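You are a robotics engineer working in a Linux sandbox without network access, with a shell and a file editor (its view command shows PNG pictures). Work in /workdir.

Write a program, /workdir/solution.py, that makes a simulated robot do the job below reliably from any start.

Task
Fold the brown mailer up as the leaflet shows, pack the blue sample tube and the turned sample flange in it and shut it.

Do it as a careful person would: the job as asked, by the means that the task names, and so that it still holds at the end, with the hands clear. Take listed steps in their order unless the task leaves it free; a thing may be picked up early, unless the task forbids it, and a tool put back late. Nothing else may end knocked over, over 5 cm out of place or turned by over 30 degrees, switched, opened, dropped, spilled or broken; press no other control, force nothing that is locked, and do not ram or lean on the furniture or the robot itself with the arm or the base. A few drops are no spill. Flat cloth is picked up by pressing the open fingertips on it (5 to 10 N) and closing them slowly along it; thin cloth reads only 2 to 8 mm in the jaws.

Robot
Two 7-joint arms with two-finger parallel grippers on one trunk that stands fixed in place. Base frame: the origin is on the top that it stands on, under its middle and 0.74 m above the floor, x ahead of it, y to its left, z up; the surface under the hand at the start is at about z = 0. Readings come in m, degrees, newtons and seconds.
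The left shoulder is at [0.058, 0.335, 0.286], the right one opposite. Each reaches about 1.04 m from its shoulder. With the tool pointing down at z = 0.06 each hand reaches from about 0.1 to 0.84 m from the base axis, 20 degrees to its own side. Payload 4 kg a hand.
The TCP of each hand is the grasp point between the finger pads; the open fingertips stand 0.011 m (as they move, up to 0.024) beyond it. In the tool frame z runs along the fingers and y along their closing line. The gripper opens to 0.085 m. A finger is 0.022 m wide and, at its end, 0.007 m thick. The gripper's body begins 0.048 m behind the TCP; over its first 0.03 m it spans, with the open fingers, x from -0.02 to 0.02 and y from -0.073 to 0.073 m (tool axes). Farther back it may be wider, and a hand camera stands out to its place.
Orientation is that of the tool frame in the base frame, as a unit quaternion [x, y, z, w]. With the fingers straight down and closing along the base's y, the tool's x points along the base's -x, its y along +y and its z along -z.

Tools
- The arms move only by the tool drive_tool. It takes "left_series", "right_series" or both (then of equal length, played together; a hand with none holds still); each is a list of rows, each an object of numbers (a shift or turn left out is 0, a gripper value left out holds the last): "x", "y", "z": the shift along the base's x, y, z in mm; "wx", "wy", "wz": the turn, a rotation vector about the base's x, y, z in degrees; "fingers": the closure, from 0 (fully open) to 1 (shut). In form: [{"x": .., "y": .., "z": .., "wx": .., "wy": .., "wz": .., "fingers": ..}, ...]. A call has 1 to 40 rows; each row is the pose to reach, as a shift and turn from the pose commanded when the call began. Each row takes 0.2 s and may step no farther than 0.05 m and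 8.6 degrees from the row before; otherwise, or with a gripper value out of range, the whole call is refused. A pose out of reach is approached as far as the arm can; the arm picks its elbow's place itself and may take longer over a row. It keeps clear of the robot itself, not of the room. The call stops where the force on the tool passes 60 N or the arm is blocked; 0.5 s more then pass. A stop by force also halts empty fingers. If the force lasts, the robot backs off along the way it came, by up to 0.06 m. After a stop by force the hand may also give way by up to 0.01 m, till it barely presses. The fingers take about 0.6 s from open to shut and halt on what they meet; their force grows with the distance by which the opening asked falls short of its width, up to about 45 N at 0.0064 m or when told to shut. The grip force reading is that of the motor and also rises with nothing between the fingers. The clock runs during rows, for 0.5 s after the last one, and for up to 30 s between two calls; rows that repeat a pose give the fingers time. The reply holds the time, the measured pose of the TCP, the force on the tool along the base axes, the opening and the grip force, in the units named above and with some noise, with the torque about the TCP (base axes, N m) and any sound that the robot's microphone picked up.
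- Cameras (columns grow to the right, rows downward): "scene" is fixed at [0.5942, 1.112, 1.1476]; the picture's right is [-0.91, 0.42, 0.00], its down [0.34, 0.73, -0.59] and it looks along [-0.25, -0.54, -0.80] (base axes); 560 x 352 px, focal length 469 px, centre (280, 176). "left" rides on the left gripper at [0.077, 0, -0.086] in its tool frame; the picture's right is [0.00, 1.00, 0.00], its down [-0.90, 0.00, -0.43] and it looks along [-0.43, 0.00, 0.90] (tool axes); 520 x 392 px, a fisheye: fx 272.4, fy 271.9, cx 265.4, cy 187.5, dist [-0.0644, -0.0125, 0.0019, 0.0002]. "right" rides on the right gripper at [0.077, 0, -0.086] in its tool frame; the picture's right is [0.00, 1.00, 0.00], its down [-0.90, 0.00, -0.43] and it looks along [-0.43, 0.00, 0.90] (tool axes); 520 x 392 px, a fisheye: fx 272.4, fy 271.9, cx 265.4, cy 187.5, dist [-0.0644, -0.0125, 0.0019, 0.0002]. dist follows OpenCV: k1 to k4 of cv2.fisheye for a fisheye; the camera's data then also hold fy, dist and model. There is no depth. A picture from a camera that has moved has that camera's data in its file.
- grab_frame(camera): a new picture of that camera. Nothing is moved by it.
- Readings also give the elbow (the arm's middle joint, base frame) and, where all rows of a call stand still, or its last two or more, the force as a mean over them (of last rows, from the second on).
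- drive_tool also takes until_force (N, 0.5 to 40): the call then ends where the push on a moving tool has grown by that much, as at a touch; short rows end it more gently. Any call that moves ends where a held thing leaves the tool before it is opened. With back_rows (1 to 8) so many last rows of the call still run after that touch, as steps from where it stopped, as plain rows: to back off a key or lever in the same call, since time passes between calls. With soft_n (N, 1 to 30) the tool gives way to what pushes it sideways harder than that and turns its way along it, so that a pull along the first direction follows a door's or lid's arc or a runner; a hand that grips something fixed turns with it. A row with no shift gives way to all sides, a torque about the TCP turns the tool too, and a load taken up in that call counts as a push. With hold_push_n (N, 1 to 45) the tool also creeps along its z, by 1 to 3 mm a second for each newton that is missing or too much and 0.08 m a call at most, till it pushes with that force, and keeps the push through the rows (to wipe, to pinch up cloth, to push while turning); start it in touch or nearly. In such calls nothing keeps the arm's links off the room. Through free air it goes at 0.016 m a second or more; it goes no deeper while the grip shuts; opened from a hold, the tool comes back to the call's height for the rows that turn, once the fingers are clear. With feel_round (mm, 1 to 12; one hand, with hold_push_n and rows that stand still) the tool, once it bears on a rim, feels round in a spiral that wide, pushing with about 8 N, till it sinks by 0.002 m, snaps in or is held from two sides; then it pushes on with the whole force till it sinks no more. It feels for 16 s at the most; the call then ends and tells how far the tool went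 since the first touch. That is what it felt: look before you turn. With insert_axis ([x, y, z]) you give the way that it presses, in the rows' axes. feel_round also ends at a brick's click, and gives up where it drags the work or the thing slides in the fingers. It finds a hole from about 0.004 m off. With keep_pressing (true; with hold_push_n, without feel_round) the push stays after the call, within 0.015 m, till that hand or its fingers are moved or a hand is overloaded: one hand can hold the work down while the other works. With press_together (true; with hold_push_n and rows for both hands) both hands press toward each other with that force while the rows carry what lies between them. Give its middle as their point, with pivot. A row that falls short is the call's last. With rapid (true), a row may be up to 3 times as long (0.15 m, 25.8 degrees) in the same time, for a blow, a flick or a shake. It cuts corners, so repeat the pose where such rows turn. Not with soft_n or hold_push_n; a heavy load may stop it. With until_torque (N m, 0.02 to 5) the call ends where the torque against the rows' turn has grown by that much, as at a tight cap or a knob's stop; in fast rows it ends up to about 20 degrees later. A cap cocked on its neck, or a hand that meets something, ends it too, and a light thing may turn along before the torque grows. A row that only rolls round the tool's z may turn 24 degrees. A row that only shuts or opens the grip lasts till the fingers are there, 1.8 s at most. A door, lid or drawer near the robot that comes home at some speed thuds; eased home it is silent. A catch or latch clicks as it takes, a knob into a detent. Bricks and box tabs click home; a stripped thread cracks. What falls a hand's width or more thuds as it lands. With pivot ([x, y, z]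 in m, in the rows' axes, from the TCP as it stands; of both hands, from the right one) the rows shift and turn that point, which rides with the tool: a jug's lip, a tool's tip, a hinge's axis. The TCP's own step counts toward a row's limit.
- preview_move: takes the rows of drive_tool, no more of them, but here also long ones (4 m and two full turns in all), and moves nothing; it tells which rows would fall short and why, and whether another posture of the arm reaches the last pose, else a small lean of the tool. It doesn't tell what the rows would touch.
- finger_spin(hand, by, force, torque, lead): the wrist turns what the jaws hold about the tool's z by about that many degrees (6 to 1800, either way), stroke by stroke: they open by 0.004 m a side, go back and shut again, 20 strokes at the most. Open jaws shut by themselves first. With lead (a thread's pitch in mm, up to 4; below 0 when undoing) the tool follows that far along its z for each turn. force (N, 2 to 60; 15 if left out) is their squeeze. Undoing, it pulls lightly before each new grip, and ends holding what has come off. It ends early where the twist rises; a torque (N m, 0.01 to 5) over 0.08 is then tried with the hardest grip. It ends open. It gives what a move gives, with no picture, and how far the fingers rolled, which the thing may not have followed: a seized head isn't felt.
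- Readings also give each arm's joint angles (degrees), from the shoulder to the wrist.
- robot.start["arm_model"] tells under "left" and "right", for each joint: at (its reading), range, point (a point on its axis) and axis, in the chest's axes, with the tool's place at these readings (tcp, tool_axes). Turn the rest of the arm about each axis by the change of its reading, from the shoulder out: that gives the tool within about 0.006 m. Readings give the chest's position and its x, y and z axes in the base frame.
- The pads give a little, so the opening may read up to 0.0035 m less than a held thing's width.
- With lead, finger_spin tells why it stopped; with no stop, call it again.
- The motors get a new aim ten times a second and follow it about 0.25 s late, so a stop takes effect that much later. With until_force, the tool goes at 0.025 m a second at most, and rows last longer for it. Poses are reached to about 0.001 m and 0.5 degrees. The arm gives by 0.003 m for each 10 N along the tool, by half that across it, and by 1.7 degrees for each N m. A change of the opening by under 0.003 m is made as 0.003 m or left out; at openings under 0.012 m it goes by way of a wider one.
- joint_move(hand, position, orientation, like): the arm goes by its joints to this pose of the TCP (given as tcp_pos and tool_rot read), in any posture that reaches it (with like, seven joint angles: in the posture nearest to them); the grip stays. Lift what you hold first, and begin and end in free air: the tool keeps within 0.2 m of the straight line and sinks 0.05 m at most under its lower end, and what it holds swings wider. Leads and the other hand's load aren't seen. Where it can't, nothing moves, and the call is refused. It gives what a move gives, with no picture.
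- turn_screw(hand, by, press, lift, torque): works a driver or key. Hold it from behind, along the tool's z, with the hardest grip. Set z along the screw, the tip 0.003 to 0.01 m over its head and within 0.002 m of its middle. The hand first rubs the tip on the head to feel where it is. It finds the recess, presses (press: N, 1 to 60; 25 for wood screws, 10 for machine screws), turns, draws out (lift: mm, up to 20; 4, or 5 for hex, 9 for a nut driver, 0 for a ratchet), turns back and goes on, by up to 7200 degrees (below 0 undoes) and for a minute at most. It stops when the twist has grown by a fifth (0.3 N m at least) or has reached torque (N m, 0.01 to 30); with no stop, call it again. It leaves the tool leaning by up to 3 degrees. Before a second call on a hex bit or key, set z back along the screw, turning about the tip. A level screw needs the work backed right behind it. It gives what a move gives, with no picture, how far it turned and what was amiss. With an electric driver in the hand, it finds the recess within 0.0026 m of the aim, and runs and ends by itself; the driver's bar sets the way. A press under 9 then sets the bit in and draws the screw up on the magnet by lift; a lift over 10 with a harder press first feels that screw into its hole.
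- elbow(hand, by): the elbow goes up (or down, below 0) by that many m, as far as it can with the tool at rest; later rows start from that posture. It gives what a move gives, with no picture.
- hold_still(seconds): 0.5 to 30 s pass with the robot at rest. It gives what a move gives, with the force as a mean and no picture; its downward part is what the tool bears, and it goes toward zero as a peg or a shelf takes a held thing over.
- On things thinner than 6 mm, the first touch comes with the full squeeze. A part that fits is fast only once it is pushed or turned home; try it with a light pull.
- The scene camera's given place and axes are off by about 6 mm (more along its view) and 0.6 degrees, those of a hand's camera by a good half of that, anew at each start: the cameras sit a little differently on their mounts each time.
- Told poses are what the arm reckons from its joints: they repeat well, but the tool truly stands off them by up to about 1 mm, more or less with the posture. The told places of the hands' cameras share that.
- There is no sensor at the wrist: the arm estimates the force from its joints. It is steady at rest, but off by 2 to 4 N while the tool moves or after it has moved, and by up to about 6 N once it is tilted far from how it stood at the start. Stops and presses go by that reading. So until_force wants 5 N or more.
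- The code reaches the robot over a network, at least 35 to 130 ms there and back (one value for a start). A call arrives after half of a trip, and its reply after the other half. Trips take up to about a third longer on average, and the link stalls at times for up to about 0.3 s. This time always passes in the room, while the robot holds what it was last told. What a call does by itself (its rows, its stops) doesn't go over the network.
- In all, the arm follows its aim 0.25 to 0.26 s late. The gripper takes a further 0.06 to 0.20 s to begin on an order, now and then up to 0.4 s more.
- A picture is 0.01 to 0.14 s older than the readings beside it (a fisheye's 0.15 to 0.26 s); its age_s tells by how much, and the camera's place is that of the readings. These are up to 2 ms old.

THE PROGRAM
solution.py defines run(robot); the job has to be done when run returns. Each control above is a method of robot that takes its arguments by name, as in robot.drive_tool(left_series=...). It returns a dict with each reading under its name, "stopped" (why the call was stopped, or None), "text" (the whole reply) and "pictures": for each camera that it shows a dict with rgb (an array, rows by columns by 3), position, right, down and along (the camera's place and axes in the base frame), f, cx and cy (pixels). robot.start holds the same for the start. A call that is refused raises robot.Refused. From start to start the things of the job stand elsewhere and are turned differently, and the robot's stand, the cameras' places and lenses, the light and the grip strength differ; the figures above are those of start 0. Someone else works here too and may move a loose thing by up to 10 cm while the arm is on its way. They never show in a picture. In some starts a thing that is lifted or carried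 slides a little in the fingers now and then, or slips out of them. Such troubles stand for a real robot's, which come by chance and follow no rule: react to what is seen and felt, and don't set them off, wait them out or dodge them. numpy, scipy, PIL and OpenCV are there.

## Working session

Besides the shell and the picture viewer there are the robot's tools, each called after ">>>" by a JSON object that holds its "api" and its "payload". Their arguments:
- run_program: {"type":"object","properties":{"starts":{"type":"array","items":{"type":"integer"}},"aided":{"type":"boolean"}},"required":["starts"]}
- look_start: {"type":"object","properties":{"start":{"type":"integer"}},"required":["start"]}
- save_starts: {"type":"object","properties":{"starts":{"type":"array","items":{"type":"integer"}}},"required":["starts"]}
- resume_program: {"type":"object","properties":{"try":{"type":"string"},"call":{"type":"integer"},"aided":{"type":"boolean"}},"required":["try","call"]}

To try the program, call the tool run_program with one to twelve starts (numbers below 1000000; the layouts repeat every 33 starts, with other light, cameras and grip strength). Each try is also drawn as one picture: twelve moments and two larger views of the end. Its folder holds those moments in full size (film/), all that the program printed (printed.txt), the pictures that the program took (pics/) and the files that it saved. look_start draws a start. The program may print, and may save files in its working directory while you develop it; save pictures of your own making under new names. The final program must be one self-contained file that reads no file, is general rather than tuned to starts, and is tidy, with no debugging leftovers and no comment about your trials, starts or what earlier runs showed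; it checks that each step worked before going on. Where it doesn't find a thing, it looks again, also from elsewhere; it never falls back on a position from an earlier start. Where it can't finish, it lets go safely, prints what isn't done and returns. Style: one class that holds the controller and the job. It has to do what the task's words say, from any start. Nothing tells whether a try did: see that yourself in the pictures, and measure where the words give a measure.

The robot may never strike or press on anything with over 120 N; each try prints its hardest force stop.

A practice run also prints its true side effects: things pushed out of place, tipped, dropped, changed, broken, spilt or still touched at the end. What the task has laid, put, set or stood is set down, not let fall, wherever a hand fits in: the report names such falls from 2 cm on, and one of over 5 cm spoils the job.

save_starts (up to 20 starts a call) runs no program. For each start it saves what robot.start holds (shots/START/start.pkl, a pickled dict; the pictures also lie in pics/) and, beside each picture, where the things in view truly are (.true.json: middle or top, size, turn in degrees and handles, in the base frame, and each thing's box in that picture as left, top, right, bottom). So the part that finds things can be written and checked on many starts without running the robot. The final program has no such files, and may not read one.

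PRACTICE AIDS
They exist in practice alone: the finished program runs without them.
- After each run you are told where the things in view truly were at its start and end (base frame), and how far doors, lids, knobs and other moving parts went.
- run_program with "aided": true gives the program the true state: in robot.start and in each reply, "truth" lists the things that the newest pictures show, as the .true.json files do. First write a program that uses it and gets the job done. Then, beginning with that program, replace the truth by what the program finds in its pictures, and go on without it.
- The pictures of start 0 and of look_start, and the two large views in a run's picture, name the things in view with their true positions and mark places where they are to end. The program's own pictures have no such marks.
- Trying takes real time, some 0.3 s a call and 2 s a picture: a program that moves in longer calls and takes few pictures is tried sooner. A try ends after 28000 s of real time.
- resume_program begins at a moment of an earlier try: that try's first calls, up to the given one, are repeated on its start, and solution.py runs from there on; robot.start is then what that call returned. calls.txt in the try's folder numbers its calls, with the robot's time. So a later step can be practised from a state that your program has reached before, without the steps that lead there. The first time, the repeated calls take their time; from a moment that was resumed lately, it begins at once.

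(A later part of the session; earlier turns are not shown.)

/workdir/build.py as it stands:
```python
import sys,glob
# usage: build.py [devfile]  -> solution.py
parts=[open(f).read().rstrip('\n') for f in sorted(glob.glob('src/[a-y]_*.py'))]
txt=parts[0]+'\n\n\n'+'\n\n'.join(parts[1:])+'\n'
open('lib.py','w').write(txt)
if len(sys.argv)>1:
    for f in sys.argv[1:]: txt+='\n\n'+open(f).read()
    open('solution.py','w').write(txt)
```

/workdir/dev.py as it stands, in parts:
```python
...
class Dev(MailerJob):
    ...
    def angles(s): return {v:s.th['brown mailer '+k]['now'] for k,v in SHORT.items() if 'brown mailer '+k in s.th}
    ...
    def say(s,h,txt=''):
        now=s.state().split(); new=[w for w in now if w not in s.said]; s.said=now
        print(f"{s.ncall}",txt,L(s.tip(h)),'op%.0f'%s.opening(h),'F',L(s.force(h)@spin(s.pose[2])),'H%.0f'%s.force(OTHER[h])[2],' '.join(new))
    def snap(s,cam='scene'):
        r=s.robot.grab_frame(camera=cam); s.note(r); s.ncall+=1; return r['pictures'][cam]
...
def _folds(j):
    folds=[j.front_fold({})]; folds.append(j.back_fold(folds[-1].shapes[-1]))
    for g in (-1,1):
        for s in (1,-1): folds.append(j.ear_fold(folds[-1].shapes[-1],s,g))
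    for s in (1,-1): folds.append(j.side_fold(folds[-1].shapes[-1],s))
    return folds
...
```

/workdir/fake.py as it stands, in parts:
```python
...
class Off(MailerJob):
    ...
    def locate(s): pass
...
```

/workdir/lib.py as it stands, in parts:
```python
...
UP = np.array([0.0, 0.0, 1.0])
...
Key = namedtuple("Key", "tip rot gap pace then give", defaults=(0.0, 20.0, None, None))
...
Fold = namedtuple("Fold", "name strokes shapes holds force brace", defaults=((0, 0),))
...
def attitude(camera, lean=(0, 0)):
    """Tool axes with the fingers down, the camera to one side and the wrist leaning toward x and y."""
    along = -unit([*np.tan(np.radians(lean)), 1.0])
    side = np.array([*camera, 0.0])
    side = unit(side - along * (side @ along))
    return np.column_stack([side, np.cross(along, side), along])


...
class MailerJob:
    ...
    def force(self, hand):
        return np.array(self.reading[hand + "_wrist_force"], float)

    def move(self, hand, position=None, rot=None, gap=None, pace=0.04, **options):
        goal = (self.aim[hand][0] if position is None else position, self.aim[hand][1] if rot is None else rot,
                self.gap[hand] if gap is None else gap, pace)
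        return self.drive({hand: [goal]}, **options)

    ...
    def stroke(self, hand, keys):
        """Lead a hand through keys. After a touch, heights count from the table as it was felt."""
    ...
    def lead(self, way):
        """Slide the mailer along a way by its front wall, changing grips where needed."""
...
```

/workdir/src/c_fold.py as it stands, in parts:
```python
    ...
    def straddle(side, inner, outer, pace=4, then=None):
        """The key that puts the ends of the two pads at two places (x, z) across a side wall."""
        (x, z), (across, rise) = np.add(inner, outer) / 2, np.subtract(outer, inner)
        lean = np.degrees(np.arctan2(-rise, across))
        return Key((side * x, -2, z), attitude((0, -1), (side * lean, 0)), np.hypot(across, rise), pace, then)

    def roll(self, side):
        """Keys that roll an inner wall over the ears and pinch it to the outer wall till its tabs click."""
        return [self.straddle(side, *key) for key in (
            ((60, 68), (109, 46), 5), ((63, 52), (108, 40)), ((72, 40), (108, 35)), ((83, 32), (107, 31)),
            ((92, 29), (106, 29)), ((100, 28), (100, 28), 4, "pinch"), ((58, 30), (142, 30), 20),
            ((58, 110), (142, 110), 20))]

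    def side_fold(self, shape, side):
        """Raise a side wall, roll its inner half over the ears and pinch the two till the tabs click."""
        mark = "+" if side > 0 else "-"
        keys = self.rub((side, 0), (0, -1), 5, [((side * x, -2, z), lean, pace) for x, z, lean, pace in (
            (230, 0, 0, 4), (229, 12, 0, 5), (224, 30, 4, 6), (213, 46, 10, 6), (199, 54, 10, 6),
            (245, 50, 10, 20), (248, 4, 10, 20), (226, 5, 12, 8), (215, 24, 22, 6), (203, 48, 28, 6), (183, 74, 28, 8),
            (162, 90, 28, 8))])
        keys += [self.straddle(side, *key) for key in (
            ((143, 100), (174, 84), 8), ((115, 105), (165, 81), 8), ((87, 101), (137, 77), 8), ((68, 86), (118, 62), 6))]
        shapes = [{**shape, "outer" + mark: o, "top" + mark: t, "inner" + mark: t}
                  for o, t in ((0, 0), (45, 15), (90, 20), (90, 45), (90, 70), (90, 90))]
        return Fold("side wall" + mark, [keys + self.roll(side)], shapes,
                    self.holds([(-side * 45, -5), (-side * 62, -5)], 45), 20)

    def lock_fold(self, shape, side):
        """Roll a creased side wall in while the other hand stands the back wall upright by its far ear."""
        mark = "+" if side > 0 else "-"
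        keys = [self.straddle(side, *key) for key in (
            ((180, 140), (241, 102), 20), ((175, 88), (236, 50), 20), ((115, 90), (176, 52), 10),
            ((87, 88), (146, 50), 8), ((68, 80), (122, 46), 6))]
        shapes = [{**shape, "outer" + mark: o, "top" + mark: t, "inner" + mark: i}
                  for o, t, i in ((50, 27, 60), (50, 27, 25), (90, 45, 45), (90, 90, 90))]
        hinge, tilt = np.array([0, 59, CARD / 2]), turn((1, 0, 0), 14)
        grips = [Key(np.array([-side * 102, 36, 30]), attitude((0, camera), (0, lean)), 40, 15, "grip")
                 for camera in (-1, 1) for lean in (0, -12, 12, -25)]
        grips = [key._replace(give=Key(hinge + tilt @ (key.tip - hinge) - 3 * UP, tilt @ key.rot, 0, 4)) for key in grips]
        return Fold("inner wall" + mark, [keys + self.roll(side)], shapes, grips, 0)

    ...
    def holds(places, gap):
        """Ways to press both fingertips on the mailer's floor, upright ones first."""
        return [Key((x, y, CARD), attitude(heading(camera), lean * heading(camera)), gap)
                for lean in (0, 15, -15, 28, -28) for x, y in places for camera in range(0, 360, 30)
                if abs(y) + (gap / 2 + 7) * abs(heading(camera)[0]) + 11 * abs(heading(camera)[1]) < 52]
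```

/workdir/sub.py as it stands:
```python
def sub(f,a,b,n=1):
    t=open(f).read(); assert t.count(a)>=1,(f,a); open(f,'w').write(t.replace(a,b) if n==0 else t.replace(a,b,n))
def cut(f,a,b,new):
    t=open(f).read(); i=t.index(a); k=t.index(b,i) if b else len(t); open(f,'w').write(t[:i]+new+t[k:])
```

>>> {"api": "resume_program", "payload": {"try": "031_start20", "call": 208, "aided": true}}

```text
start 20: the program ran to its end; ended at 551 s after 37 calls; force stops 0; side effects: none; picture: runs/036_start20/film.png
truly, at the start (base frame, m): brown mailer middle [0.242, -0.069, 0.002], turned -166.0 degrees; blue sample tube middle [0.227, 0.211, 0.01], turned -104.0 degrees; brown mailer inside top [0.243, -0.073, 0.003], turned -166.0 degrees; turned sample flange middle [0.01, -0.205, 0.009], turned 124.0 degrees; brown mailer left front ear middle [0.342, 0.048, 0.002], turned to -0.0 degrees (shut 90.0, open 0.0); leaflet middle [0.579, -0.062, 0.133], turned -87.0 degrees; brown mailer left inner wall middle [0.439, -0.019, 0.002], turned to 0.0 degrees (shut 90.0, open 0.0); brown mailer left wall top middle [0.406, -0.027, 0.002], turned to 0.0 degrees (shut 90.0, open 0.0); brown mailer left outer wall middle [0.372, -0.036, 0.002], turned to -0.0 degrees (shut 90.0, open 0.0); brown mailer left lid wing middle [0.398, -0.215, 0.002], turned to 0.0 degrees (shut 90.0, open 0.0); brown mailer lid middle [0.286, -0.243, 0.002], turned to -0.0 degrees (shut 90.0, open 0.0); brown mailer tuck flap middle [0.307, -0.326, 0.002], turned to -0.0 degrees (shut 90.0, open 0.0); brown mailer front wall middle [0.219, 0.018, 0.002], turned to 0.0 degrees (shut 90.0, open 0.0); brown mailer left back ear middle [0.386, -0.125, 0.002], turned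 to 0.0 degrees (shut 90.0, open 0.0); brown mailer back wall middle [0.264, -0.157, 0.002], turned to -0.0 degrees (shut 90.0, open 0.0); brown mailer right lid wing middle [0.174, -0.272, 0.002], turned to 0.0 degrees (shut 90.0, open 0.0)
truly, at the end (base frame, m): brown mailer middle [0.38, -0.324, 0.002], turned 88.0 degrees; blue sample tube middle [0.227, 0.211, 0.01], turned -104.0 degrees; brown mailer inside top [0.376, -0.324, 0.003], turned 88.0 degrees; turned sample flange middle [0.051, -0.65, 0.009], turned 79.0 degrees; brown mailer left inner wall middle [0.377, -0.444, 0.074], turned to 70.3 degrees (shut 90.0, open 0.0); brown mailer right back ear middle [0.343, -0.214, 0.036], turned to 71.5 degrees (shut 90.0, open 0.0); brown mailer left wall top middle [0.376, -0.469, 0.053], turned to 26.1 degrees (shut 90.0, open 0.0); brown mailer right front ear middle [0.421, -0.22, 0.035], turned to 78.7 degrees (shut 90.0, open 0.0); brown mailer left front ear middle [0.414, -0.429, 0.035], turned to 80.7 degrees (shut 90.0, open 0.0); brown mailer left back ear middle [0.337, -0.428, 0.036], turned to 77.2 degrees (shut 90.0, open 0.0); brown mailer left outer wall middle [0.377, -0.448, 0.026], turned to 49.8 degrees (shut 90.0, open 0.0); brown mailer right lid wing middle [0.278, -0.205, 0.111], turned to 0.1 degrees (shut 90.0, open 0.0); brown mailer right outer wall middle [0.384, -0.189, 0.002], turned to 0.1 degrees (shut 90.0, open 0.0); brown mailer left lid wing middle [0.272, -0.436, 0.111], turned to 0.1 degrees (shut 90.0, open 0.0); brown mailer right wall top middle [0.385, -0.154, 0.002], turned to 0.1 degrees (shut 90.0, open 0.0); brown mailer back wall middle [0.315, -0.322, 0.033], turned to 78.3 degrees (shut 90.0, open 0.0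)
truly, parts that move: brown mailer left front ear turns from 90 (shut) to 0 (open) degrees: -0 at the start, -0 to 90 on the way, 80.7 at the end; brown mailer left inner wall turns from 90 (shut) to 0 (open) degrees: 0 at the start, 0 to 124.6 on the way, 70.3 at the end; brown mailer left wall top turns from 90 (shut) to 0 (open) degrees: 0 at the start, 0 to 55.6 on the way, 26.1 at the end; brown mailer left outer wall turns from 90 (shut) to 0 (open) degrees: -0 at the start, -0 to 90.5 on the way, 49.8 at the end; brown mailer left lid wing turns from 90 (shut) to 0 (open) degrees: 0 at the start, 0 to 0.1 on the way, 0.1 at the end; brown mailer lid turns from 90 (shut) to 0 (open) degrees: -0 at the start, -23.6 to -0 on the way, -23.6 at the end; brown mailer tuck flap turns from 90 (shut) to 0 (open) degrees: -0 at the start, -0 to 10.9 on the way, 10.9 at the end; brown mailer front wall turns from 90 (shut) to 0 (open) degrees: 0 at the start, 0 to 87.8 on the way, 82.7 at the end
2 t491 lead [array([ 0.385, -0.323,  1.571])]
12 locate: off [ 0. -1.] 0.0 [0.385 -0.324 0.002 90.0 t0] f=85 b=72 lid=-24 tuck=11 fe-=82 fe+=79 be-=73 be+=71 o-=48 t-=23 i-=60
12 inner wall- right slack [0.035] -210,-2,121 hold 102,36,30 0,-100,0 0,0,-100
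[0.385 -0.324 0.002 90.0 t0] f=85 b=72 lid=-24 tuck=11 fe-=82 fe+=79 be-=73 be+=71 o-=48 t-=23 i-=60 o+=0
17  101,36,95 op40 F 2,1,1 H0 [0.385 -0.324 0.002 90.0 t0] f=85 b=72 lid=-24 tuck=11 fe-=82 fe+=79 be-=73 be+=71 o-=48 t-=23 i-=60 o+=0 t+=0 i+=0
[0.381 -0.323 0.002 89.0 t0] f=85 b=87 lid=-24 tuck=11 fe-=81 fe+=79 be-=83 be+=89 o-=48 t-=23 i-=60 o+=0 t+=0 i+=0
22  -211,-2,121 op72 F -3,-1,0 H4 [0.381 -0.323 89.0 b=87 fe-=81 be-=83 be+=89
23 k1[-206,-2,69] -205,-1,69 op72 F -2,-1,0 H4 o-=45
24 k2[-145,-2,71] -145,-2,72 op72 F -3,-1,0 H4 fe-=82 be-=84 o-=50 i-=62
25 k3[-116,-2,69] -117,-2,70 op72 F -2,-1,0 H4 fe-=84 be-=86 o-=62 t-=25 i-=65
26 k4[-95,-2,63] -95,-2,64 op64 F -4,-2,0 H4 fe-=85 be-=87 o-=68 t-=28 i-=71
27 k5[-84,-2,57] -85,-2,57 op55 F -4,-1,2 H4 fe-=88 be-=89 o-=83 i-=72
28 k6[-86,-2,46] -85,-2,46 op46 F -3,0,1 H4 fe-=89 be+=90 o-=86 t-=34 i-=85
29 k7[-90,-2,38] -89,-2,38 op36 F -1,1,2 H4 f=82 be+=89 t-=38 i-=99
   !! 543.0 stopped in row 2 (right hand): the held thing left the tool; the commanded pose is now the measured one
31 k8[-95,-2,32] -95,-2,31 op22 F 1,0,2 H3 -0.324 f=83 be-=90 o-=90 t-=42 i-=117
32 k9[-99,-2,29] -98,-2,29 op15 F 2,1,-1 H3 fe-=90 t-=45 i-=125
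33 k10[-100,-2,28] -100,-3,28 op10 F 0,0,1 H4 t-=56 i-=123
34 k11[-100,-2,30] -100,-2,30 op84 F -1,1,2 H4 fe-=89 be-=89 o-=86 t-=37 i-=99
35 k12[-100,-2,110] -101,-2,110 op84 F -2,1,-1 H4 [0.380 88.0 fe-=81 be-=84 be+=88 o-=50 t-=26 i-=70
37 locate: off [-5.  0.] -2.0 [0.380 -0.324 0.002 88.0 t0] f=83 b=78 lid=-24 tuck=11 fe-=81 fe+=79 be-=77 be+=72 o-=50 t-=26 i-=70 o+=0 t+=0 i+=0
```

```bash
cd /workdir && cat > x.py <<'E'
def run(robot):
    j=Dev(robot); j.setup(); j.trace=True; j.holder='left'; j.gap={'left':0,'right':0}
    h='right'; j.say(h); j.snap('right'); j.say(h)
    for dz in (3,3,3,3,3,3):
        j.move(h,j.aim[h][0]-dz/1000*UP,pace=0.003); j.say(h,'down')
    print(j.reading['text'])
    j.move(h,gap=40); j.say(h,'open')
E
python build.py dev.py x.py; sed -n 239,243p runs/036_start20/calls.txt
```

```text
239 543.8 s drive_tool
240 544.8 s drive_tool
241 546.0 s drive_tool
242 547.2 s drive_tool
243 548.6 s drive_tool
```

>>> {"api": "resume_program", "payload": {"try": "036_start20", "call": 241, "aided": true}}

```text
start 20: the program ran to its end; ended at 553 s after 8 calls; force stops 0; side effects: mailer right back ear is still touched; mailer left inner is still touched; picture: runs/037_start20/film.png
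truly, at the start (base frame, m): brown mailer middle [0.242, -0.069, 0.002], turned -166.0 degrees; blue sample tube middle [0.227, 0.211, 0.01], turned -104.0 degrees; brown mailer inside top [0.243, -0.073, 0.003], turned -166.0 degrees; turned sample flange middle [0.01, -0.205, 0.009], turned 124.0 degrees; brown mailer left front ear middle [0.342, 0.048, 0.002], turned to -0.0 degrees (shut 90.0, open 0.0); leaflet middle [0.579, -0.062, 0.133], turned -87.0 degrees; brown mailer left inner wall middle [0.439, -0.019, 0.002], turned to 0.0 degrees (shut 90.0, open 0.0); brown mailer left wall top middle [0.406, -0.027, 0.002], turned to 0.0 degrees (shut 90.0, open 0.0); brown mailer left outer wall middle [0.372, -0.036, 0.002], turned to -0.0 degrees (shut 90.0, open 0.0); brown mailer left lid wing middle [0.398, -0.215, 0.002], turned to 0.0 degrees (shut 90.0, open 0.0); brown mailer lid middle [0.286, -0.243, 0.002], turned to -0.0 degrees (shut 90.0, open 0.0); brown mailer tuck flap middle [0.307, -0.326, 0.002], turned to -0.0 degrees (shut 90.0, open 0.0); brown mailer front wall middle [0.219, 0.018, 0.002], turned to 0.0 degrees (shut 90.0, open 0.0); brown mailer left back ear middle [0.386, -0.125, 0.002], turned to 0.0 degrees (shut 90.0, open 0.0); brown mailer back wall middle [0.264, -0.157, 0.002], turned to -0.0 degrees (shut 90.0, open 0.0); brown mailer right lid wing middle [0.174, -0.272, 0.002], turned to 0.0 degrees (shut 90.0, open 0.0)
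truly, at the end (base frame, m): brown mailer middle [0.381, -0.324, 0.002], turned 89.0 degrees; blue sample tube middle [0.227, 0.211, 0.01], turned -104.0 degrees; brown mailer inside top [0.377, -0.323, 0.003], turned 89.0 degrees; turned sample flange middle [0.051, -0.65, 0.009], turned 79.0 degrees; brown mailer left outer wall middle [0.379, -0.427, 0.033], turned to 88.9 degrees (shut 90.0, open 0.0); brown mailer left inner wall middle [0.379, -0.411, 0.04], turned to 107.6 degrees (shut 90.0, open 0.0); brown mailer right back ear middle [0.349, -0.222, 0.033], turned to 88.8 degrees (shut 90.0, open 0.0); brown mailer left wall top middle [0.379, -0.425, 0.067], turned to 50.6 degrees (shut 90.0, open 0.0); brown mailer left front ear middle [0.416, -0.424, 0.035], turned to 89.3 degrees (shut 90.0, open 0.0); brown mailer right outer wall middle [0.384, -0.189, 0.002], turned to 0.2 degrees (shut 90.0, open 0.0); brown mailer right front ear middle [0.42, -0.219, 0.035], turned to 78.7 degrees (shut 90.0, open 0.0); brown mailer right wall top middle [0.384, -0.154, 0.002], turned to 0.1 degrees (shut 90.0, open 0.0); brown mailer right lid wing middle [0.295, -0.206, 0.116], turned to 0.1 degrees (shut 90.0, open 0.0); brown mailer back wall middle [0.32, -0.322, 0.033], turned to 86.9 degrees (shut 90.0, open 0.0); brown mailer right inner wall middle [0.385, -0.119, 0.002], turned to 0.0 degrees (shut 90.0, open 0.0); brown mailer front wall middle [0.444, -0.325, 0.033], turned to 82.8 degrees (shut 90.0, open 0.0)
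truly, parts that move: brown mailer left front ear turns from 90 (shut) to 0 (open) degrees: -0 at the start, -0 to 90 on the way, 89.3 at the end; brown mailer left inner wall turns from 90 (shut) to 0 (open) degrees: 0 at the start, 0 to 124.6 on the way, 107.6 at the end; brown mailer left wall top turns from 90 (shut) to 0 (open) degrees: 0 at the start, 0 to 62 on the way, 50.6 at the end; brown mailer left outer wall turns from 90 (shut) to 0 (open) degrees: -0 at the start, -0 to 90.5 on the way, 88.9 at the end; brown mailer left lid wing turns from 90 (shut) to 0 (open) degrees: 0 at the start, 0 to 0.1 on the way, 0.1 at the end; brown mailer lid turns from 90 (shut) to 0 (open) degrees: -0 at the start, -23.6 to -0 on the way, -23.6 at the end; brown mailer tuck flap turns from 90 (shut) to 0 (open) degrees: -0 at the start, -0 to 10.9 on the way, 10.9 at the end; brown mailer front wall turns from 90 (shut) to 0 (open) degrees: 0 at the start, 0 to 87.8 on the way, 82.8 at the end
0  -100,-8,28 op10 F 0,0,1 H4 [0.381 -0.324 0.002 89.0 t0] b=87 fe-=90 fe+=79 be-=90 be+=89 o-=90 t-=56 i-=123 o+=0 t+=0 i+=0
1  -100,-8,28 op10 F 0,0,1 H4 
2 down -100,-8,28 op9 F 0,2,8 H4 t-=58 i-=121
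3 down -100,-8,28 op9 F 1,4,16 H4 t-=59 i-=120
4 down -100,-8,28 op9 F 1,5,23 H3 t-=60
5 down -100,-8,28 op9 F 1,7,31 H3 i-=119
6 down -100,-9,25 op9 F 2,4,33 H3 t-=61 i-=118
7 down -100,-9,22 op10 F 1,5,33 H3 t-=62
clock: 550.8
left_tcp_pos: [0.3612, -0.2226, 0.0456]
left_tool_rot: [0.992, -0.001, -0.123, 0.002]
left_wrist_force: [-2.1, -2.9, 3.3]
left_ft_torque: [-0.15, 0.25, 0.21]
left_opening: 0.0033
left_finger_force: 16.3
left_joint angles: [48.8, 65.9, -19.7, 48.2, 6.1, 74.8, -60.2]
left_elbow: [0.3172, 0.0449, 0.4599]
right_tcp_pos: [0.3883, -0.4241, 0.0468]
right_tool_rot: [1.0, -0.003, 0.002, -0.001]
right_wrist_force: [-5.1, 1.3, 33.0]
right_ft_torque: [0.17, -0.02, -0.14]
right_opening: 0.0096
right_finger_force: 21.2
right_joint angles: [-0.9, 32.2, 21.0, 126.4, -26.6, 25.5, 42.8]
right_elbow: [0.2862, -0.3391, 0.641]
right joints allow a turn about the tool's z of: [250.0, -230.0]
chest position: [0.0001, 0.0001, 0.2857]
chest axes: [[1.0, 0.0, 0.0004], [0.0, 1.0, -0.0005], [-0.0004, 0.0005, 1.0]]
8 open -100,-9,24 op40 F -1,1,1 H4 fe-=89 be-=89 o-=89 t-=51 i-=108
```

```bash
cd /workdir && cat > x.py <<'E'
def run(robot):
    j=Dev(robot); j.setup(); j.trace=True; j.holder='left'; j.gap={'left':0,'right':0}
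    h='right'; j.snap('right'); j.say(h)
    j.move(h,gap=18); j.say(h,'open')
    rot=attitude((0,-1),(0,-35))
    j.stroke(h,[Key((-100,25,32),rot,18,5)]); j.say(h,'leant')
    j.move(h,gap=12); j.say(h,'12')
    for z in (26,23,20,17,14,11,8,5):
        j.stroke(h,[Key((-100,25,z),rot,12,3)]); j.say(h,f'z{z}')
        if j.sounds or j.force(h)[2]>35: break
    j.move(h,gap=40); j.say(h,'open')
E
python build.py dev.py x.py
```

```text
(no output)
```

>>> {"api": "resume_program", "payload": {"try": "036_start20", "call": 241, "aided": true}}

```text
start 20: the program ran to its end; ended at 559 s after 13 calls; force stops 0; side effects: mailer right back ear is still touched; mailer left roll is still touched; mailer left inner is still touched; picture: runs/038_start20/film.png
truly, at the start (base frame, m): brown mailer middle [0.242, -0.069, 0.002], turned -166.0 degrees; blue sample tube middle [0.227, 0.211, 0.01], turned -104.0 degrees; brown mailer inside top [0.243, -0.073, 0.003], turned -166.0 degrees; turned sample flange middle [0.01, -0.205, 0.009], turned 124.0 degrees; brown mailer left front ear middle [0.342, 0.048, 0.002], turned to -0.0 degrees (shut 90.0, open 0.0); leaflet middle [0.579, -0.062, 0.133], turned -87.0 degrees; brown mailer left inner wall middle [0.439, -0.019, 0.002], turned to 0.0 degrees (shut 90.0, open 0.0); brown mailer left wall top middle [0.406, -0.027, 0.002], turned to 0.0 degrees (shut 90.0, open 0.0); brown mailer left outer wall middle [0.372, -0.036, 0.002], turned to -0.0 degrees (shut 90.0, open 0.0); brown mailer left lid wing middle [0.398, -0.215, 0.002], turned to 0.0 degrees (shut 90.0, open 0.0); brown mailer lid middle [0.286, -0.243, 0.002], turned to -0.0 degrees (shut 90.0, open 0.0); brown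 mailer tuck flap middle [0.307, -0.326, 0.002], turned to -0.0 degrees (shut 90.0, open 0.0); brown mailer front wall middle [0.219, 0.018, 0.002], turned to 0.0 degrees (shut 90.0, open 0.0); brown mailer left back ear middle [0.386, -0.125, 0.002], turned to 0.0 degrees (shut 90.0, open 0.0); brown mailer back wall middle [0.264, -0.157, 0.002], turned to -0.0 degrees (shut 90.0, open 0.0); brown mailer right lid wing middle [0.174, -0.272, 0.002], turned to 0.0 degrees (shut 90.0, open 0.0)
truly, at the end (base frame, m): brown mailer middle [0.37, -0.327, 0.002], turned 83.0 degrees; blue sample tube middle [0.227, 0.211, 0.01], turned -104.0 degrees; brown mailer inside top [0.366, -0.326, 0.003], turned 83.0 degrees; turned sample flange middle [0.051, -0.65, 0.009], turned 79.0 degrees; brown mailer left outer wall middle [0.358, -0.429, 0.033], turned to 90.4 degrees (shut 90.0, open 0.0); brown mailer left inner wall middle [0.359, -0.415, 0.039], turned to 110.1 degrees (shut 90.0, open 0.0); brown mailer right back ear middle [0.348, -0.221, 0.033], turned to 83.6 degrees (shut 90.0, open 0.0); brown mailer left front ear middle [0.395, -0.43, 0.035], turned to 90.0 degrees (shut 90.0, open 0.0); brown mailer left wall top middle [0.358, -0.426, 0.067], turned to 53.4 degrees (shut 90.0, open 0.0); brown mailer left back ear middle [0.324, -0.422, 0.033], turned to 90.0 degrees (shut 90.0, open 0.0); brown mailer right outer wall middle [0.386, -0.193, 0.002], turned to 0.1 degrees (shut 90.0, open 0.0); brown mailer right front ear middle [0.42, -0.227, 0.035], turned to 78.7 degrees (shut 90.0, open 0.0); brown mailer right wall top middle [0.391, -0.158, 0.002], turned to 0.1 degrees (shut 90.0, open 0.0); brown mailer right lid wing middle [0.297, -0.202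, 0.117], turned to 0.1 degrees (shut 90.0, open 0.0); brown mailer right inner wall middle [0.395, -0.124, 0.002], turned to 0.0 degrees (shut 90.0, open 0.0); brown mailer back wall middle [0.31, -0.32, 0.033], turned to 87.2 degrees (shut 90.0, open 0.0)
truly, parts that move: brown mailer left front ear turns from 90 (shut) to 0 (open) degrees: -0 at the start, -0 to 90 on the way, 90 at the end; brown mailer left inner wall turns from 90 (shut) to 0 (open) degrees: 0 at the start, 0 to 123.3 on the way, 110.1 at the end; brown mailer left wall top turns from 90 (shut) to 0 (open) degrees: 0 at the start, 0 to 59.7 on the way, 53.4 at the end; brown mailer left outer wall turns from 90 (shut) to 0 (open) degrees: -0 at the start, -0 to 90.5 on the way, 90.4 at the end; brown mailer left lid wing turns from 90 (shut) to 0 (open) degrees: 0 at the start, 0 to 0 on the way, 0 at the end; brown mailer lid turns from 90 (shut) to 0 (open) degrees: -0 at the start, -0 to -0 on the way, -0 at the end; brown mailer tuck flap turns from 90 (shut) to 0 (open) degrees: -0 at the start, -0 to -0 on the way, -0 at the end; brown mailer front wall turns from 90 (shut) to 0 (open) degrees: 0 at the start, 0 to 82.8 on the way, 82.8 at the end
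1  -100,-8,28 op10 F 0,0,1 H4 [0.381 -0.324 0.002 89.0 t0] b=87 fe-=90 fe+=79 be-=90 be+=89 o-=90 t-=56 i-=123 o+=0 t+=0 i+=0
2 open -100,-8,28 op18 F 1,1,2 H4 t-=52 i-=119
3 leant -101,25,32 op19 F -2,-2,1 H5 [0.370 -0.328 83.0 f=83 be+=83 t-=43 i-=123
4 12 -102,25,32 op16 F -5,-2,0 H5 -0.327 t-=49
5 z26 -102,25,29 op14 F -5,0,10 H5 be+=84 t-=52 i-=122
6 z23 -102,25,26 op14 F -3,-1,10 H5 t-=54
7 z20 -102,25,23 op14 F -4,0,10 H5 t-=55 i-=121
8 z17 -103,25,21 op14 F -4,0,13 H5 t-=56
9 z14 -103,24,21 op14 F -5,1,19 H5 t-=57
10 z11 -103,24,16 op14 F -6,0,14 H5 t-=58 i-=120
11 z8 -103,24,15 op14 F -6,1,20 H5 t-=59
12 z5 -103,24,14 op14 F -5,2,26 H5 t-=60 i-=119
13 open -103,23,17 op40 F -2,0,2 H5 t-=53 i-=110
```

```bash
cd /workdir && python - <<'E'
from sub import *
cut('src/c_fold.py','''        keys += [self.straddle(side, *key) for key in (
            ((143''','''    def lock_fold''','''        keys += [self.straddle(side, *key) for key in (
            ((143, 100), (174, 84), 8), ((115, 105), (165, 81), 8), ((87, 101), (137, 77), 8), ((68, 86), (118, 62), 6))]
        shapes = [{**shape, "outer" + mark: o, "top" + mark: t, "inner" + mark: i}
                  for o, t, i in ((0, 0, 0), (45, 15, 15), (90, 20, 20), (90, 45, 45))]
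        if lock:
            keys += self.roll(side)
            shapes.append({**shape, "outer" + mark: 90, "top" + mark: 90, "inner" + mark: 90})
        else:
            keys += [self.straddle(side, *key) for key in (
                ((60, 68), (112, 46), 5, "dwell"), ((68, 86), (128, 56), 10), ((115, 110), (175, 80), 15),
                ((185, 110), (245, 80), 15), ((190, 145), (250, 115), 20))]
            shapes.append({**shape, "outer" + mark: 48, "top" + mark: 28, "inner" + mark: 20})
        return Fold("side wall" + mark, [keys], shapes, self.holds([(-side * 45, -5), (-side * 62, -5)], 45), 20)

''')
sub('src/c_fold.py','def side_fold(self, shape, side):','def side_fold(self, shape, side, lock):')
sub('dev.py','for s in (1,-1): folds.append(j.side_fold(folds[-1].shapes[-1],s))','''folds.append(j.side_fold(folds[-1].shapes[-1],-1,False)); folds.append(j.lock_fold(folds[-1].shapes[-1],-1))
    folds.append(j.side_fold(folds[-1].shapes[-1],1,True))''')
open('x.py','w').write('''def run(robot):
    j=Dev(robot); j.setup(); j.items['flange']=np.array([0.051,-0.65,0]); j.items['tube']=np.array([0.227,0.211,np.radians(-104)])
    ap=j.approach
    def approach(h,*a,**k):
        ap(h,*a,**k); j.snap(h)
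    j.approach=approach
    j.go([6])
    j.lead(np.array([j.pose,j.pose])); j.locate()
    j.go([7],trace=(7,))
''')
E
python build.py dev.py x.py
```

```text
(no output)
```

>>> {"api": "resume_program", "payload": {"try": "030_start20", "call": 172, "aided": true}}

```text
start 20: the program ran to its end; ended at 550 s after 57 calls; force stops 0; side effects: none; picture: runs/039_start20/film.png
truly, at the start (base frame, m): brown mailer middle [0.242, -0.069, 0.002], turned -166.0 degrees; blue sample tube middle [0.227, 0.211, 0.01], turned -104.0 degrees; brown mailer inside top [0.243, -0.073, 0.003], turned -166.0 degrees; turned sample flange middle [0.01, -0.205, 0.009], turned 124.0 degrees; brown mailer left front ear middle [0.342, 0.048, 0.002], turned to -0.0 degrees (shut 90.0, open 0.0); leaflet middle [0.579, -0.062, 0.133], turned -87.0 degrees; brown mailer left inner wall middle [0.439, -0.019, 0.002], turned to 0.0 degrees (shut 90.0, open 0.0); brown mailer left wall top middle [0.406, -0.027, 0.002], turned to 0.0 degrees (shut 90.0, open 0.0); brown mailer left outer wall middle [0.372, -0.036, 0.002], turned to -0.0 degrees (shut 90.0, open 0.0); brown mailer left lid wing middle [0.398, -0.215, 0.002], turned to 0.0 degrees (shut 90.0, open 0.0); brown mailer lid middle [0.286, -0.243, 0.002], turned to -0.0 degrees (shut 90.0, open 0.0); brown mailer tuck flap middle [0.307, -0.326, 0.002], turned to -0.0 degrees (shut 90.0, open 0.0); brown mailer front wall middle [0.219, 0.018, 0.002], turned to 0.0 degrees (shut 90.0, open 0.0); brown mailer left back ear middle [0.386, -0.125, 0.002], turned to 0.0 degrees (shut 90.0, open 0.0); brown mailer back wall middle [0.264, -0.157, 0.002], turned to -0.0 degrees (shut 90.0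, open 0.0); brown mailer right lid wing middle [0.174, -0.272, 0.002], turned to 0.0 degrees (shut 90.0, open 0.0)
truly, at the end (base frame, m): brown mailer middle [0.381, -0.323, 0.002], turned 89.0 degrees; blue sample tube middle [0.227, 0.211, 0.01], turned -104.0 degrees; brown mailer inside top [0.378, -0.322, 0.003], turned 89.0 degrees; turned sample flange middle [0.051, -0.65, 0.009], turned 79.0 degrees; brown mailer left inner wall middle [0.379, -0.44, 0.078], turned to 40.6 degrees (shut 90.0, open 0.0); brown mailer right back ear middle [0.343, -0.213, 0.036], turned to 71.5 degrees (shut 90.0, open 0.0); brown mailer left wall top middle [0.378, -0.464, 0.054], turned to 47.6 degrees (shut 90.0, open 0.0); brown mailer right front ear middle [0.421, -0.218, 0.034], turned to 78.7 degrees (shut 90.0, open 0.0); brown mailer left front ear middle [0.415, -0.427, 0.034], turned to 82.0 degrees (shut 90.0, open 0.0); brown mailer left back ear middle [0.339, -0.427, 0.036], turned to 77.8 degrees (shut 90.0, open 0.0); brown mailer right lid wing middle [0.279, -0.205, 0.111], turned to 0.1 degrees (shut 90.0, open 0.0); brown mailer left outer wall middle [0.379, -0.445, 0.026], turned to 51.5 degrees (shut 90.0, open 0.0); brown mailer right outer wall middle [0.385, -0.188, 0.002], turned to 0.0 degrees (shut 90.0, open 0.0); brown mailer left lid wing middle [0.273, -0.435, 0.111], turned to 0.1 degrees (shut 90.0, open 0.0); brown mailer right wall top middle [0.386, -0.153, 0.002], turned to 0.1 degrees (shut 90.0, open 0.0); brown mailer back wall middle [0.316, -0.321, 0.033], turned to 78.3 degrees (shut 90.0, open 0.0)
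truly, parts that move: brown mailer left front ear turns from 90 (shut) to 0 (open) degrees: -0 at the start, -0 to 106.5 on the way, 82 at the end; brown mailer left inner wall turns from 90 (shut) to 0 (open) degrees: 0 at the start, 0 to 80.7 on the way, 40.6 at the end; brown mailer left wall top turns from 90 (shut) to 0 (open) degrees: 0 at the start, 0 to 87.9 on the way, 47.6 at the end; brown mailer left outer wall turns from 90 (shut) to 0 (open) degrees: -0 at the start, -0 to 93.3 on the way, 51.5 at the end; brown mailer left lid wing turns from 90 (shut) to 0 (open) degrees: 0 at the start, 0 to 0.2 on the way, 0.1 at the end; brown mailer lid turns from 90 (shut) to 0 (open) degrees: -0 at the start, -23.6 to -0 on the way, -23.6 at the end; brown mailer tuck flap turns from 90 (shut) to 0 (open) degrees: -0 at the start, -0 to 10.9 on the way, 10.9 at the end; brown mailer front wall turns from 90 (shut) to 0 (open) degrees: 0 at the start, 0 to 87.4 on the way, 83.8 at the end
0 side wall- right slack [0.019] -258,-2,30 hold 45,-5,3 50,87,0 0,0,-100
   !! 490.1 stopped in row 4 (left hand): the held thing left the tool; the commanded pose is now the measured one
21 locate: off [ 0. -3.] 0.0 [0.385 -0.321 0.002 90.0 t0] f=78 b=72 lid=-24 fe-=78 fe+=79 be-=74 be+=71 o-=52 t-=29 i-=17
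21 t491 lead [array([ 0.385, -0.321,  1.571])]
34 locate: off [-1. -1.] 0.0 [0.384 -0.322 0.002 90.0 t0] f=85 b=72 lid=-24 tuck=11 fe-=82 fe+=79 be-=73 be+=71 o-=49 t-=29 i-=17
34 inner wall- right slack [0.035] -210,-2,121 hold 102,36,30 0,-100,0 0,0,-100
44 k1[-206,-2,69] -205,-2,69 op72 F -2,-1,1 H7 [0.382 -0.321 0.002 89.0 t0] f=85 b=86 lid=-24 tuck=11 fe-=82 fe+=79 be-=83 be+=89 o-=47 t-=29 i-=17 o+=0 t+=0 i+=0
45 k2[-145,-2,71] -145,-1,71 op72 F -2,-1,0 H6 fe-=85 be-=87 o-=69 t-=33 i-=18
46 k3[-116,-2,69] -117,-2,69 op72 F -4,-1,0 H6 fe-=88 be-=89 o-=85 t-=35 i-=19
47 k4[-95,-2,63] -95,-2,63 op64 F -3,-2,3 H6 fe-=90 be-=90 o-=90 t-=46 i-=25
48 k5[-84,-2,57] -85,-1,58 op54 F -4,-2,2 H6 t-=59 i-=30
49 k6[-86,-2,46] -85,-1,46 op47 F -2,-1,3 H6 be-=89 o-=89 t-=79 i-=34
50 k7[-90,-2,38] -89,-2,38 op37 F -1,1,3 H6 fe-=89 o-=88 t-=87 i-=47
51 k8[-95,-2,32] -94,-2,33 op24 F 1,1,3 H6 -0.322 f=84 o-=89 i-=68
52 k9[-99,-2,29] -97,-2,31 op19 F 4,1,6 H6 t-=88 i-=77
53 k10[-100,-2,28] -97,-2,31 op18 F 6,2,8 H6 be+=88 t-=85 i-=81
54 k11[-100,-2,30] -100,-2,30 op84 F 0,0,1 H6 o-=86 t-=72 i-=62
55 k12[-100,-2,110] -100,-1,111 op84 F 0,0,-1 H6 -0.323 fe-=82 be-=84 o-=52 t-=48 i-=41
57 locate: off [-3. -1.] -1.0 [0.381 -0.323 0.002 89.0 t0] f=84 b=78 lid=-24 tuck=11 fe-=82 fe+=79 be-=78 be+=72 o-=52 t-=48 i-=41 o+=0 t+=0 i+=0
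```

```bash
cd /workdir && cat > x.py <<'E'
def run(robot):
    j=Dev(robot); j.setup(); j.trace=True; j.holder='left'; j.gap={'left':0,'right':0}
    h='right'; j.snap('right'); j.say(h); print(j.reading['right_finger_force'])
    j.move(h,gap=0)
    for dz in (2,2,2,2,-2,-2,-2,-2,-2,-2):
        j.move(h,j.aim[h][0]+dz/1000*UP,pace=0.003); j.say(h,f'up{dz}')
    j.move(h,gap=40); j.say(h,'open')
E
python build.py dev.py x.py
```

```text
(no output)
```

>>> {"api": "resume_program", "payload": {"try": "039_start20", "call": 225, "aided": true}}

```text
start 20: the program ran to its end; ended at 555 s after 13 calls; force stops 0; side effects: mailer right back ear is still touched; mailer left inner is still touched; picture: runs/040_start20/film.png
truly, at the start (base frame, m): brown mailer middle [0.242, -0.069, 0.002], turned -166.0 degrees; blue sample tube middle [0.227, 0.211, 0.01], turned -104.0 degrees; brown mailer inside top [0.243, -0.073, 0.003], turned -166.0 degrees; turned sample flange middle [0.01, -0.205, 0.009], turned 124.0 degrees; brown mailer left front ear middle [0.342, 0.048, 0.002], turned to -0.0 degrees (shut 90.0, open 0.0); leaflet middle [0.579, -0.062, 0.133], turned -87.0 degrees; brown mailer left inner wall middle [0.439, -0.019, 0.002], turned to 0.0 degrees (shut 90.0, open 0.0); brown mailer left wall top middle [0.406, -0.027, 0.002], turned to 0.0 degrees (shut 90.0, open 0.0); brown mailer left outer wall middle [0.372, -0.036, 0.002], turned to -0.0 degrees (shut 90.0, open 0.0); brown mailer left lid wing middle [0.398, -0.215, 0.002], turned to 0.0 degrees (shut 90.0, open 0.0); brown mailer lid middle [0.286, -0.243, 0.002], turned to -0.0 degrees (shut 90.0, open 0.0); brown mailer tuck flap middle [0.307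, -0.326, 0.002], turned to -0.0 degrees (shut 90.0, open 0.0); brown mailer front wall middle [0.219, 0.018, 0.002], turned to 0.0 degrees (shut 90.0, open 0.0); brown mailer left back ear middle [0.386, -0.125, 0.002], turned to 0.0 degrees (shut 90.0, open 0.0); brown mailer back wall middle [0.264, -0.157, 0.002], turned to -0.0 degrees (shut 90.0, open 0.0); brown mailer right lid wing middle [0.174, -0.272, 0.002], turned to 0.0 degrees (shut 90.0, open 0.0)
truly, at the end (base frame, m): brown mailer middle [0.382, -0.323, 0.002], turned 89.0 degrees; blue sample tube middle [0.227, 0.211, 0.01], turned -104.0 degrees; brown mailer inside top [0.378, -0.323, 0.003], turned 89.0 degrees; turned sample flange middle [0.051, -0.65, 0.009], turned 79.0 degrees; brown mailer left wall top middle [0.38, -0.425, 0.066], turned to 70.7 degrees (shut 90.0, open 0.0); brown mailer right back ear middle [0.349, -0.222, 0.033], turned to 88.4 degrees (shut 90.0, open 0.0); brown mailer left inner wall middle [0.38, -0.406, 0.041], turned to 78.9 degrees (shut 90.0, open 0.0); brown mailer left outer wall middle [0.38, -0.427, 0.033], turned to 87.8 degrees (shut 90.0, open 0.0); brown mailer left front ear middle [0.416, -0.424, 0.034], turned to 89.1 degrees (shut 90.0, open 0.0); brown mailer left back ear middle [0.345, -0.423, 0.033], turned to 89.2 degrees (shut 90.0, open 0.0); brown mailer right outer wall middle [0.384, -0.188, 0.002], turned to 0.8 degrees (shut 90.0, open 0.0); brown mailer right front ear middle [0.42, -0.219, 0.034], turned to 78.7 degrees (shut 90.0, open 0.0); brown mailer right wall top middle [0.385, -0.153, 0.002], turned to 0.1 degrees (shut 90.0, open 0.0); brown mailer right lid wing middle [0.294, -0.206, 0.116], turned to 0.1 degrees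 (shut 90.0, open 0.0); brown mailer back wall middle [0.321, -0.322, 0.033], turned to 86.1 degrees (shut 90.0, open 0.0); brown mailer left lid wing middle [0.289, -0.437, 0.116], turned to 0.1 degrees (shut 90.0, open 0.0)
truly, parts that move: brown mailer left front ear turns from 90 (shut) to 0 (open) degrees: -0 at the start, -0 to 106.5 on the way, 89.1 at the end; brown mailer left inner wall turns from 90 (shut) to 0 (open) degrees: 0 at the start, 0 to 93.6 on the way, 78.9 at the end; brown mailer left wall top turns from 90 (shut) to 0 (open) degrees: 0 at the start, 0 to 87.9 on the way, 70.7 at the end; brown mailer left outer wall turns from 90 (shut) to 0 (open) degrees: -0 at the start, -0 to 93.3 on the way, 87.8 at the end; brown mailer left lid wing turns from 90 (shut) to 0 (open) degrees: 0 at the start, 0 to 0.2 on the way, 0.1 at the end; brown mailer lid turns from 90 (shut) to 0 (open) degrees: -0 at the start, -23.6 to -0 on the way, -23.6 at the end; brown mailer tuck flap turns from 90 (shut) to 0 (open) degrees: -0 at the start, -0 to 10.9 on the way, 10.9 at the end; brown mailer front wall turns from 90 (shut) to 0 (open) degrees: 0 at the start, 0 to 87.4 on the way, 83.7 at the end
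1  -97,-5,31 op18 F 5,2,8 H6 [0.382 -0.322 0.002 89.0 t0] b=86 fe-=89 fe+=79 be-=89 be+=88 o-=89 t-=85 i-=81 o+=0 t+=0
22.0
3 up2 -97,-5,31 op18 F 4,1,6 H6 i-=82
4 up2 -98,-5,31 op18 F 2,1,1 H6 -0.323 t-=84
5 up2 -98,-5,33 op17 F 3,2,0 H6 t-=82 i-=86
6 up2 -99,-5,36 op16 F 1,0,0 H6 -0.324 0.004 t1] t-=78 i-=92 o+=1
7 up-2 -99,-5,34 op16 F 2,0,1 H5 0.003
8 up-2 -100,-5,32 op16 F 1,0,2 H5 0.002 t0]
9 up-2 -100,-5,32 op16 F 0,1,7 H5 -0.323 t-=77 i-=93
10 up-2 -100,-5,32 op15 F 0,2,12 H5 
11 up-2 -100,-5,32 op15 F 0,4,18 H5 
12 up-2 -100,-5,32 op15 F 0,5,20 H6 i-=94
13 open -99,-5,34 op40 F 0,1,0 H6 o-=88 t-=71 i-=79
```

```bash
cd /workdir && cat > x.py <<'E'
def run(robot):
    j=Dev(robot); j.setup(); j.trace=True; j.holder='left'; j.gap={'left':0,'right':18}
    h='right'; j.snap('right'); j.say(h)
    j.pose=j.pose+[0.003,0,0]
    K=[j.straddle(-1,*k) for k in (((74,31),(108,31)),((73,22),(108,22)),((76,14),(107,14)),((82,13),(107,13)),((88,13),(106,13)),((94,13),(106,13)),((100,13),(100,13)),((100,13),(100,13)),((100,9),(100,9)),((100,6),(100,6)),((94,10),(106,10)),((92,10),(108,10)),((80,12),(120,12)))]
    j.stroke(h,K)
E
python build.py dev.py x.py
```

```text
(no output)
```

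>>> {"api": "resume_program", "payload": {"try": "039_start20", "call": 225, "aided": true}}

```text
start 20: the program ran to its end; ended at 560 s after 14 calls; force stops 0; side effects: mailer right back ear is still touched; picture: runs/041_start20/film.png
truly, at the start (base frame, m): brown mailer middle [0.242, -0.069, 0.002], turned -166.0 degrees; blue sample tube middle [0.227, 0.211, 0.01], turned -104.0 degrees; brown mailer inside top [0.243, -0.073, 0.003], turned -166.0 degrees; turned sample flange middle [0.01, -0.205, 0.009], turned 124.0 degrees; brown mailer left front ear middle [0.342, 0.048, 0.002], turned to -0.0 degrees (shut 90.0, open 0.0); leaflet middle [0.579, -0.062, 0.133], turned -87.0 degrees; brown mailer left inner wall middle [0.439, -0.019, 0.002], turned to 0.0 degrees (shut 90.0, open 0.0); brown mailer left wall top middle [0.406, -0.027, 0.002], turned to 0.0 degrees (shut 90.0, open 0.0); brown mailer left outer wall middle [0.372, -0.036, 0.002], turned to -0.0 degrees (shut 90.0, open 0.0); brown mailer left lid wing middle [0.398, -0.215, 0.002], turned to 0.0 degrees (shut 90.0, open 0.0); brown mailer lid middle [0.286, -0.243, 0.002], turned to -0.0 degrees (shut 90.0, open 0.0); brown mailer tuck flap middle [0.307, -0.326, 0.002], turned to -0.0 degrees (shut 90.0, open 0.0); brown mailer front wall middle [0.219, 0.018, 0.002], turned to 0.0 degrees (shut 90.0, open 0.0); brown mailer left back ear middle [0.386, -0.125, 0.002], turned to 0.0 degrees (shut 90.0, open 0.0); brown mailer back wall middle [0.264, -0.157, 0.002], turned to -0.0 degrees (shut 90.0, open 0.0); brown mailer right lid wing middle [0.174, -0.272, 0.002], turned to 0.0 degrees (shut 90.0, open 0.0)
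truly, at the end (base frame, m): brown mailer middle [0.38, -0.323, 0.002], turned 88.0 degrees; blue sample tube middle [0.227, 0.211, 0.01], turned -104.0 degrees; brown mailer inside top [0.376, -0.323, 0.003], turned 88.0 degrees; turned sample flange middle [0.051, -0.65, 0.009], turned 79.0 degrees; brown mailer left outer wall middle [0.376, -0.427, 0.033], turned to 89.6 degrees (shut 90.0, open 0.0); brown mailer left inner wall middle [0.376, -0.42, 0.035], turned to 101.5 degrees (shut 90.0, open 0.0); brown mailer right back ear middle [0.349, -0.221, 0.033], turned to 87.6 degrees (shut 90.0, open 0.0); brown mailer left front ear middle [0.412, -0.425, 0.034], turned to 89.5 degrees (shut 90.0, open 0.0); brown mailer left wall top middle [0.376, -0.424, 0.065], turned to 77.7 degrees (shut 90.0, open 0.0); brown mailer left back ear middle [0.341, -0.422, 0.033], turned to 89.5 degrees (shut 90.0, open 0.0); brown mailer right outer wall middle [0.385, -0.188, 0.002], turned to 0.2 degrees (shut 90.0, open 0.0); brown mailer right front ear middle [0.42, -0.22, 0.034], turned to 78.7 degrees (shut 90.0, open 0.0); brown mailer right wall top middle [0.386, -0.154, 0.002], turned to 0.1 degrees (shut 90.0, open 0.0); brown mailer right lid wing middle [0.294, -0.205, 0.116], turned to 0.1 degrees (shut 90.0, open 0.0); brown mailer back wall middle [0.319, -0.321, 0.033], turned to 86.1 degrees (shut 90.0, open 0.0); brown mailer front wall middle [0.442, -0.326, 0.033], turned to 83.8 degrees (shut 90.0, open 0.0)
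truly, parts that move: brown mailer left front ear turns from 90 (shut) to 0 (open) degrees: -0 at the start, -0 to 89.6 on the way, 89.5 at the end; brown mailer left inner wall turns from 90 (shut) to 0 (open) degrees: 0 at the start, 0 to 104.9 on the way, 101.5 at the end; brown mailer left wall top turns from 90 (shut) to 0 (open) degrees: 0 at the start, 0 to 86.8 on the way, 77.7 at the end; brown mailer left outer wall turns from 90 (shut) to 0 (open) degrees: -0 at the start, -0 to 90 on the way, 89.6 at the end; brown mailer left lid wing turns from 90 (shut) to 0 (open) degrees: 0 at the start, 0 to 0.1 on the way, 0.1 at the end; brown mailer lid turns from 90 (shut) to 0 (open) degrees: -0 at the start, -0 to -0 on the way, -0 at the end; brown mailer tuck flap turns from 90 (shut) to 0 (open) degrees: -0 at the start, -0 to -0 on the way, -0 at the end; brown mailer front wall turns from 90 (shut) to 0 (open) degrees: 0 at the start, 0 to 83.8 on the way, 83.8 at the end
1  -97,-5,31 op18 F 5,2,8 H6 [0.382 -0.322 0.002 89.0 t0] b=86 fe-=89 fe+=79 be-=89 be+=88 o-=89 t-=85 i-=81 o+=0 t+=0
2 k1[-91,-2,31] -93,-2,28 op34 F 0,-1,0 H6 f=84 o-=88 t-=82 i-=68
3 k2[-91,-2,22] -93,-3,19 op34 F -1,0,2 H6 o-=89 t-=85 i-=72
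4 k3[-92,-2,14] -94,-3,10 op31 F 0,0,1 H6 t-=87 i-=75
5 k4[-95,-2,13] -96,-1,10 op26 F 1,0,-1 H6 [0.381 -0.323 88.0 i-=79
6 k5[-97,-2,13] -97,-2,10 op21 F 5,1,2 H5 -0.324 t-=79 i-=90
7 k6[-100,-2,13] -104,-2,10 op14 F 2,-1,1 H6 fe-=90 be-=90 o-=90 t-=75 i-=104 i+=0
8 k7[-100,-2,13] -102,-2,10 op10 F 0,0,0 H6 [0.380 i-=105
9 k8[-100,-2,13] -102,-2,10 op10 F 0,0,0 H6 
10 k9[-100,-2,9] -102,-2,9 op10 F 2,2,10 H6 -0.323 t-=76
11 k10[-100,-2,6] -102,-2,9 op10 F 0,4,18 H6 
12 k11[-100,-2,10] -103,-2,7 op12 F -1,0,-1 H6 -0.324 t-=78 i-=102
13 k12[-100,-2,10] -103,-3,7 op16 F -2,1,0 H6 -0.323
14 k13[-100,-2,12] -102,-3,8 op40 F -2,1,0 H6
```

```bash
cd /workdir && cat > x.py <<'E'
def run(robot):
    j=Dev(robot); j.setup(); j.trace=True; j.holder='left'; j.gap={'left':0,'right':40}
    h='right'; j.snap('right'); j.say(h)
    rot=attitude((0,-1))
    j.stroke(h,[Key((-100,0,85),rot,40),Key((-100,0,80),rot,0)])
    for z in (70,67,65,63,61,59,57,55,75):
        j.stroke(h,[Key((-100,0,z),rot,0,4)]); j.say(h,f'z{z}')
    j.move('left',gap=40); j.move('left',j.aim['left'][0]+0.09*UP); j.move(h,j.aim[h][0]+0.05*UP); j.snap('right'); j.say(h); print(j.angles())
E
python build.py dev.py x.py
```

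```text
(no output)
```

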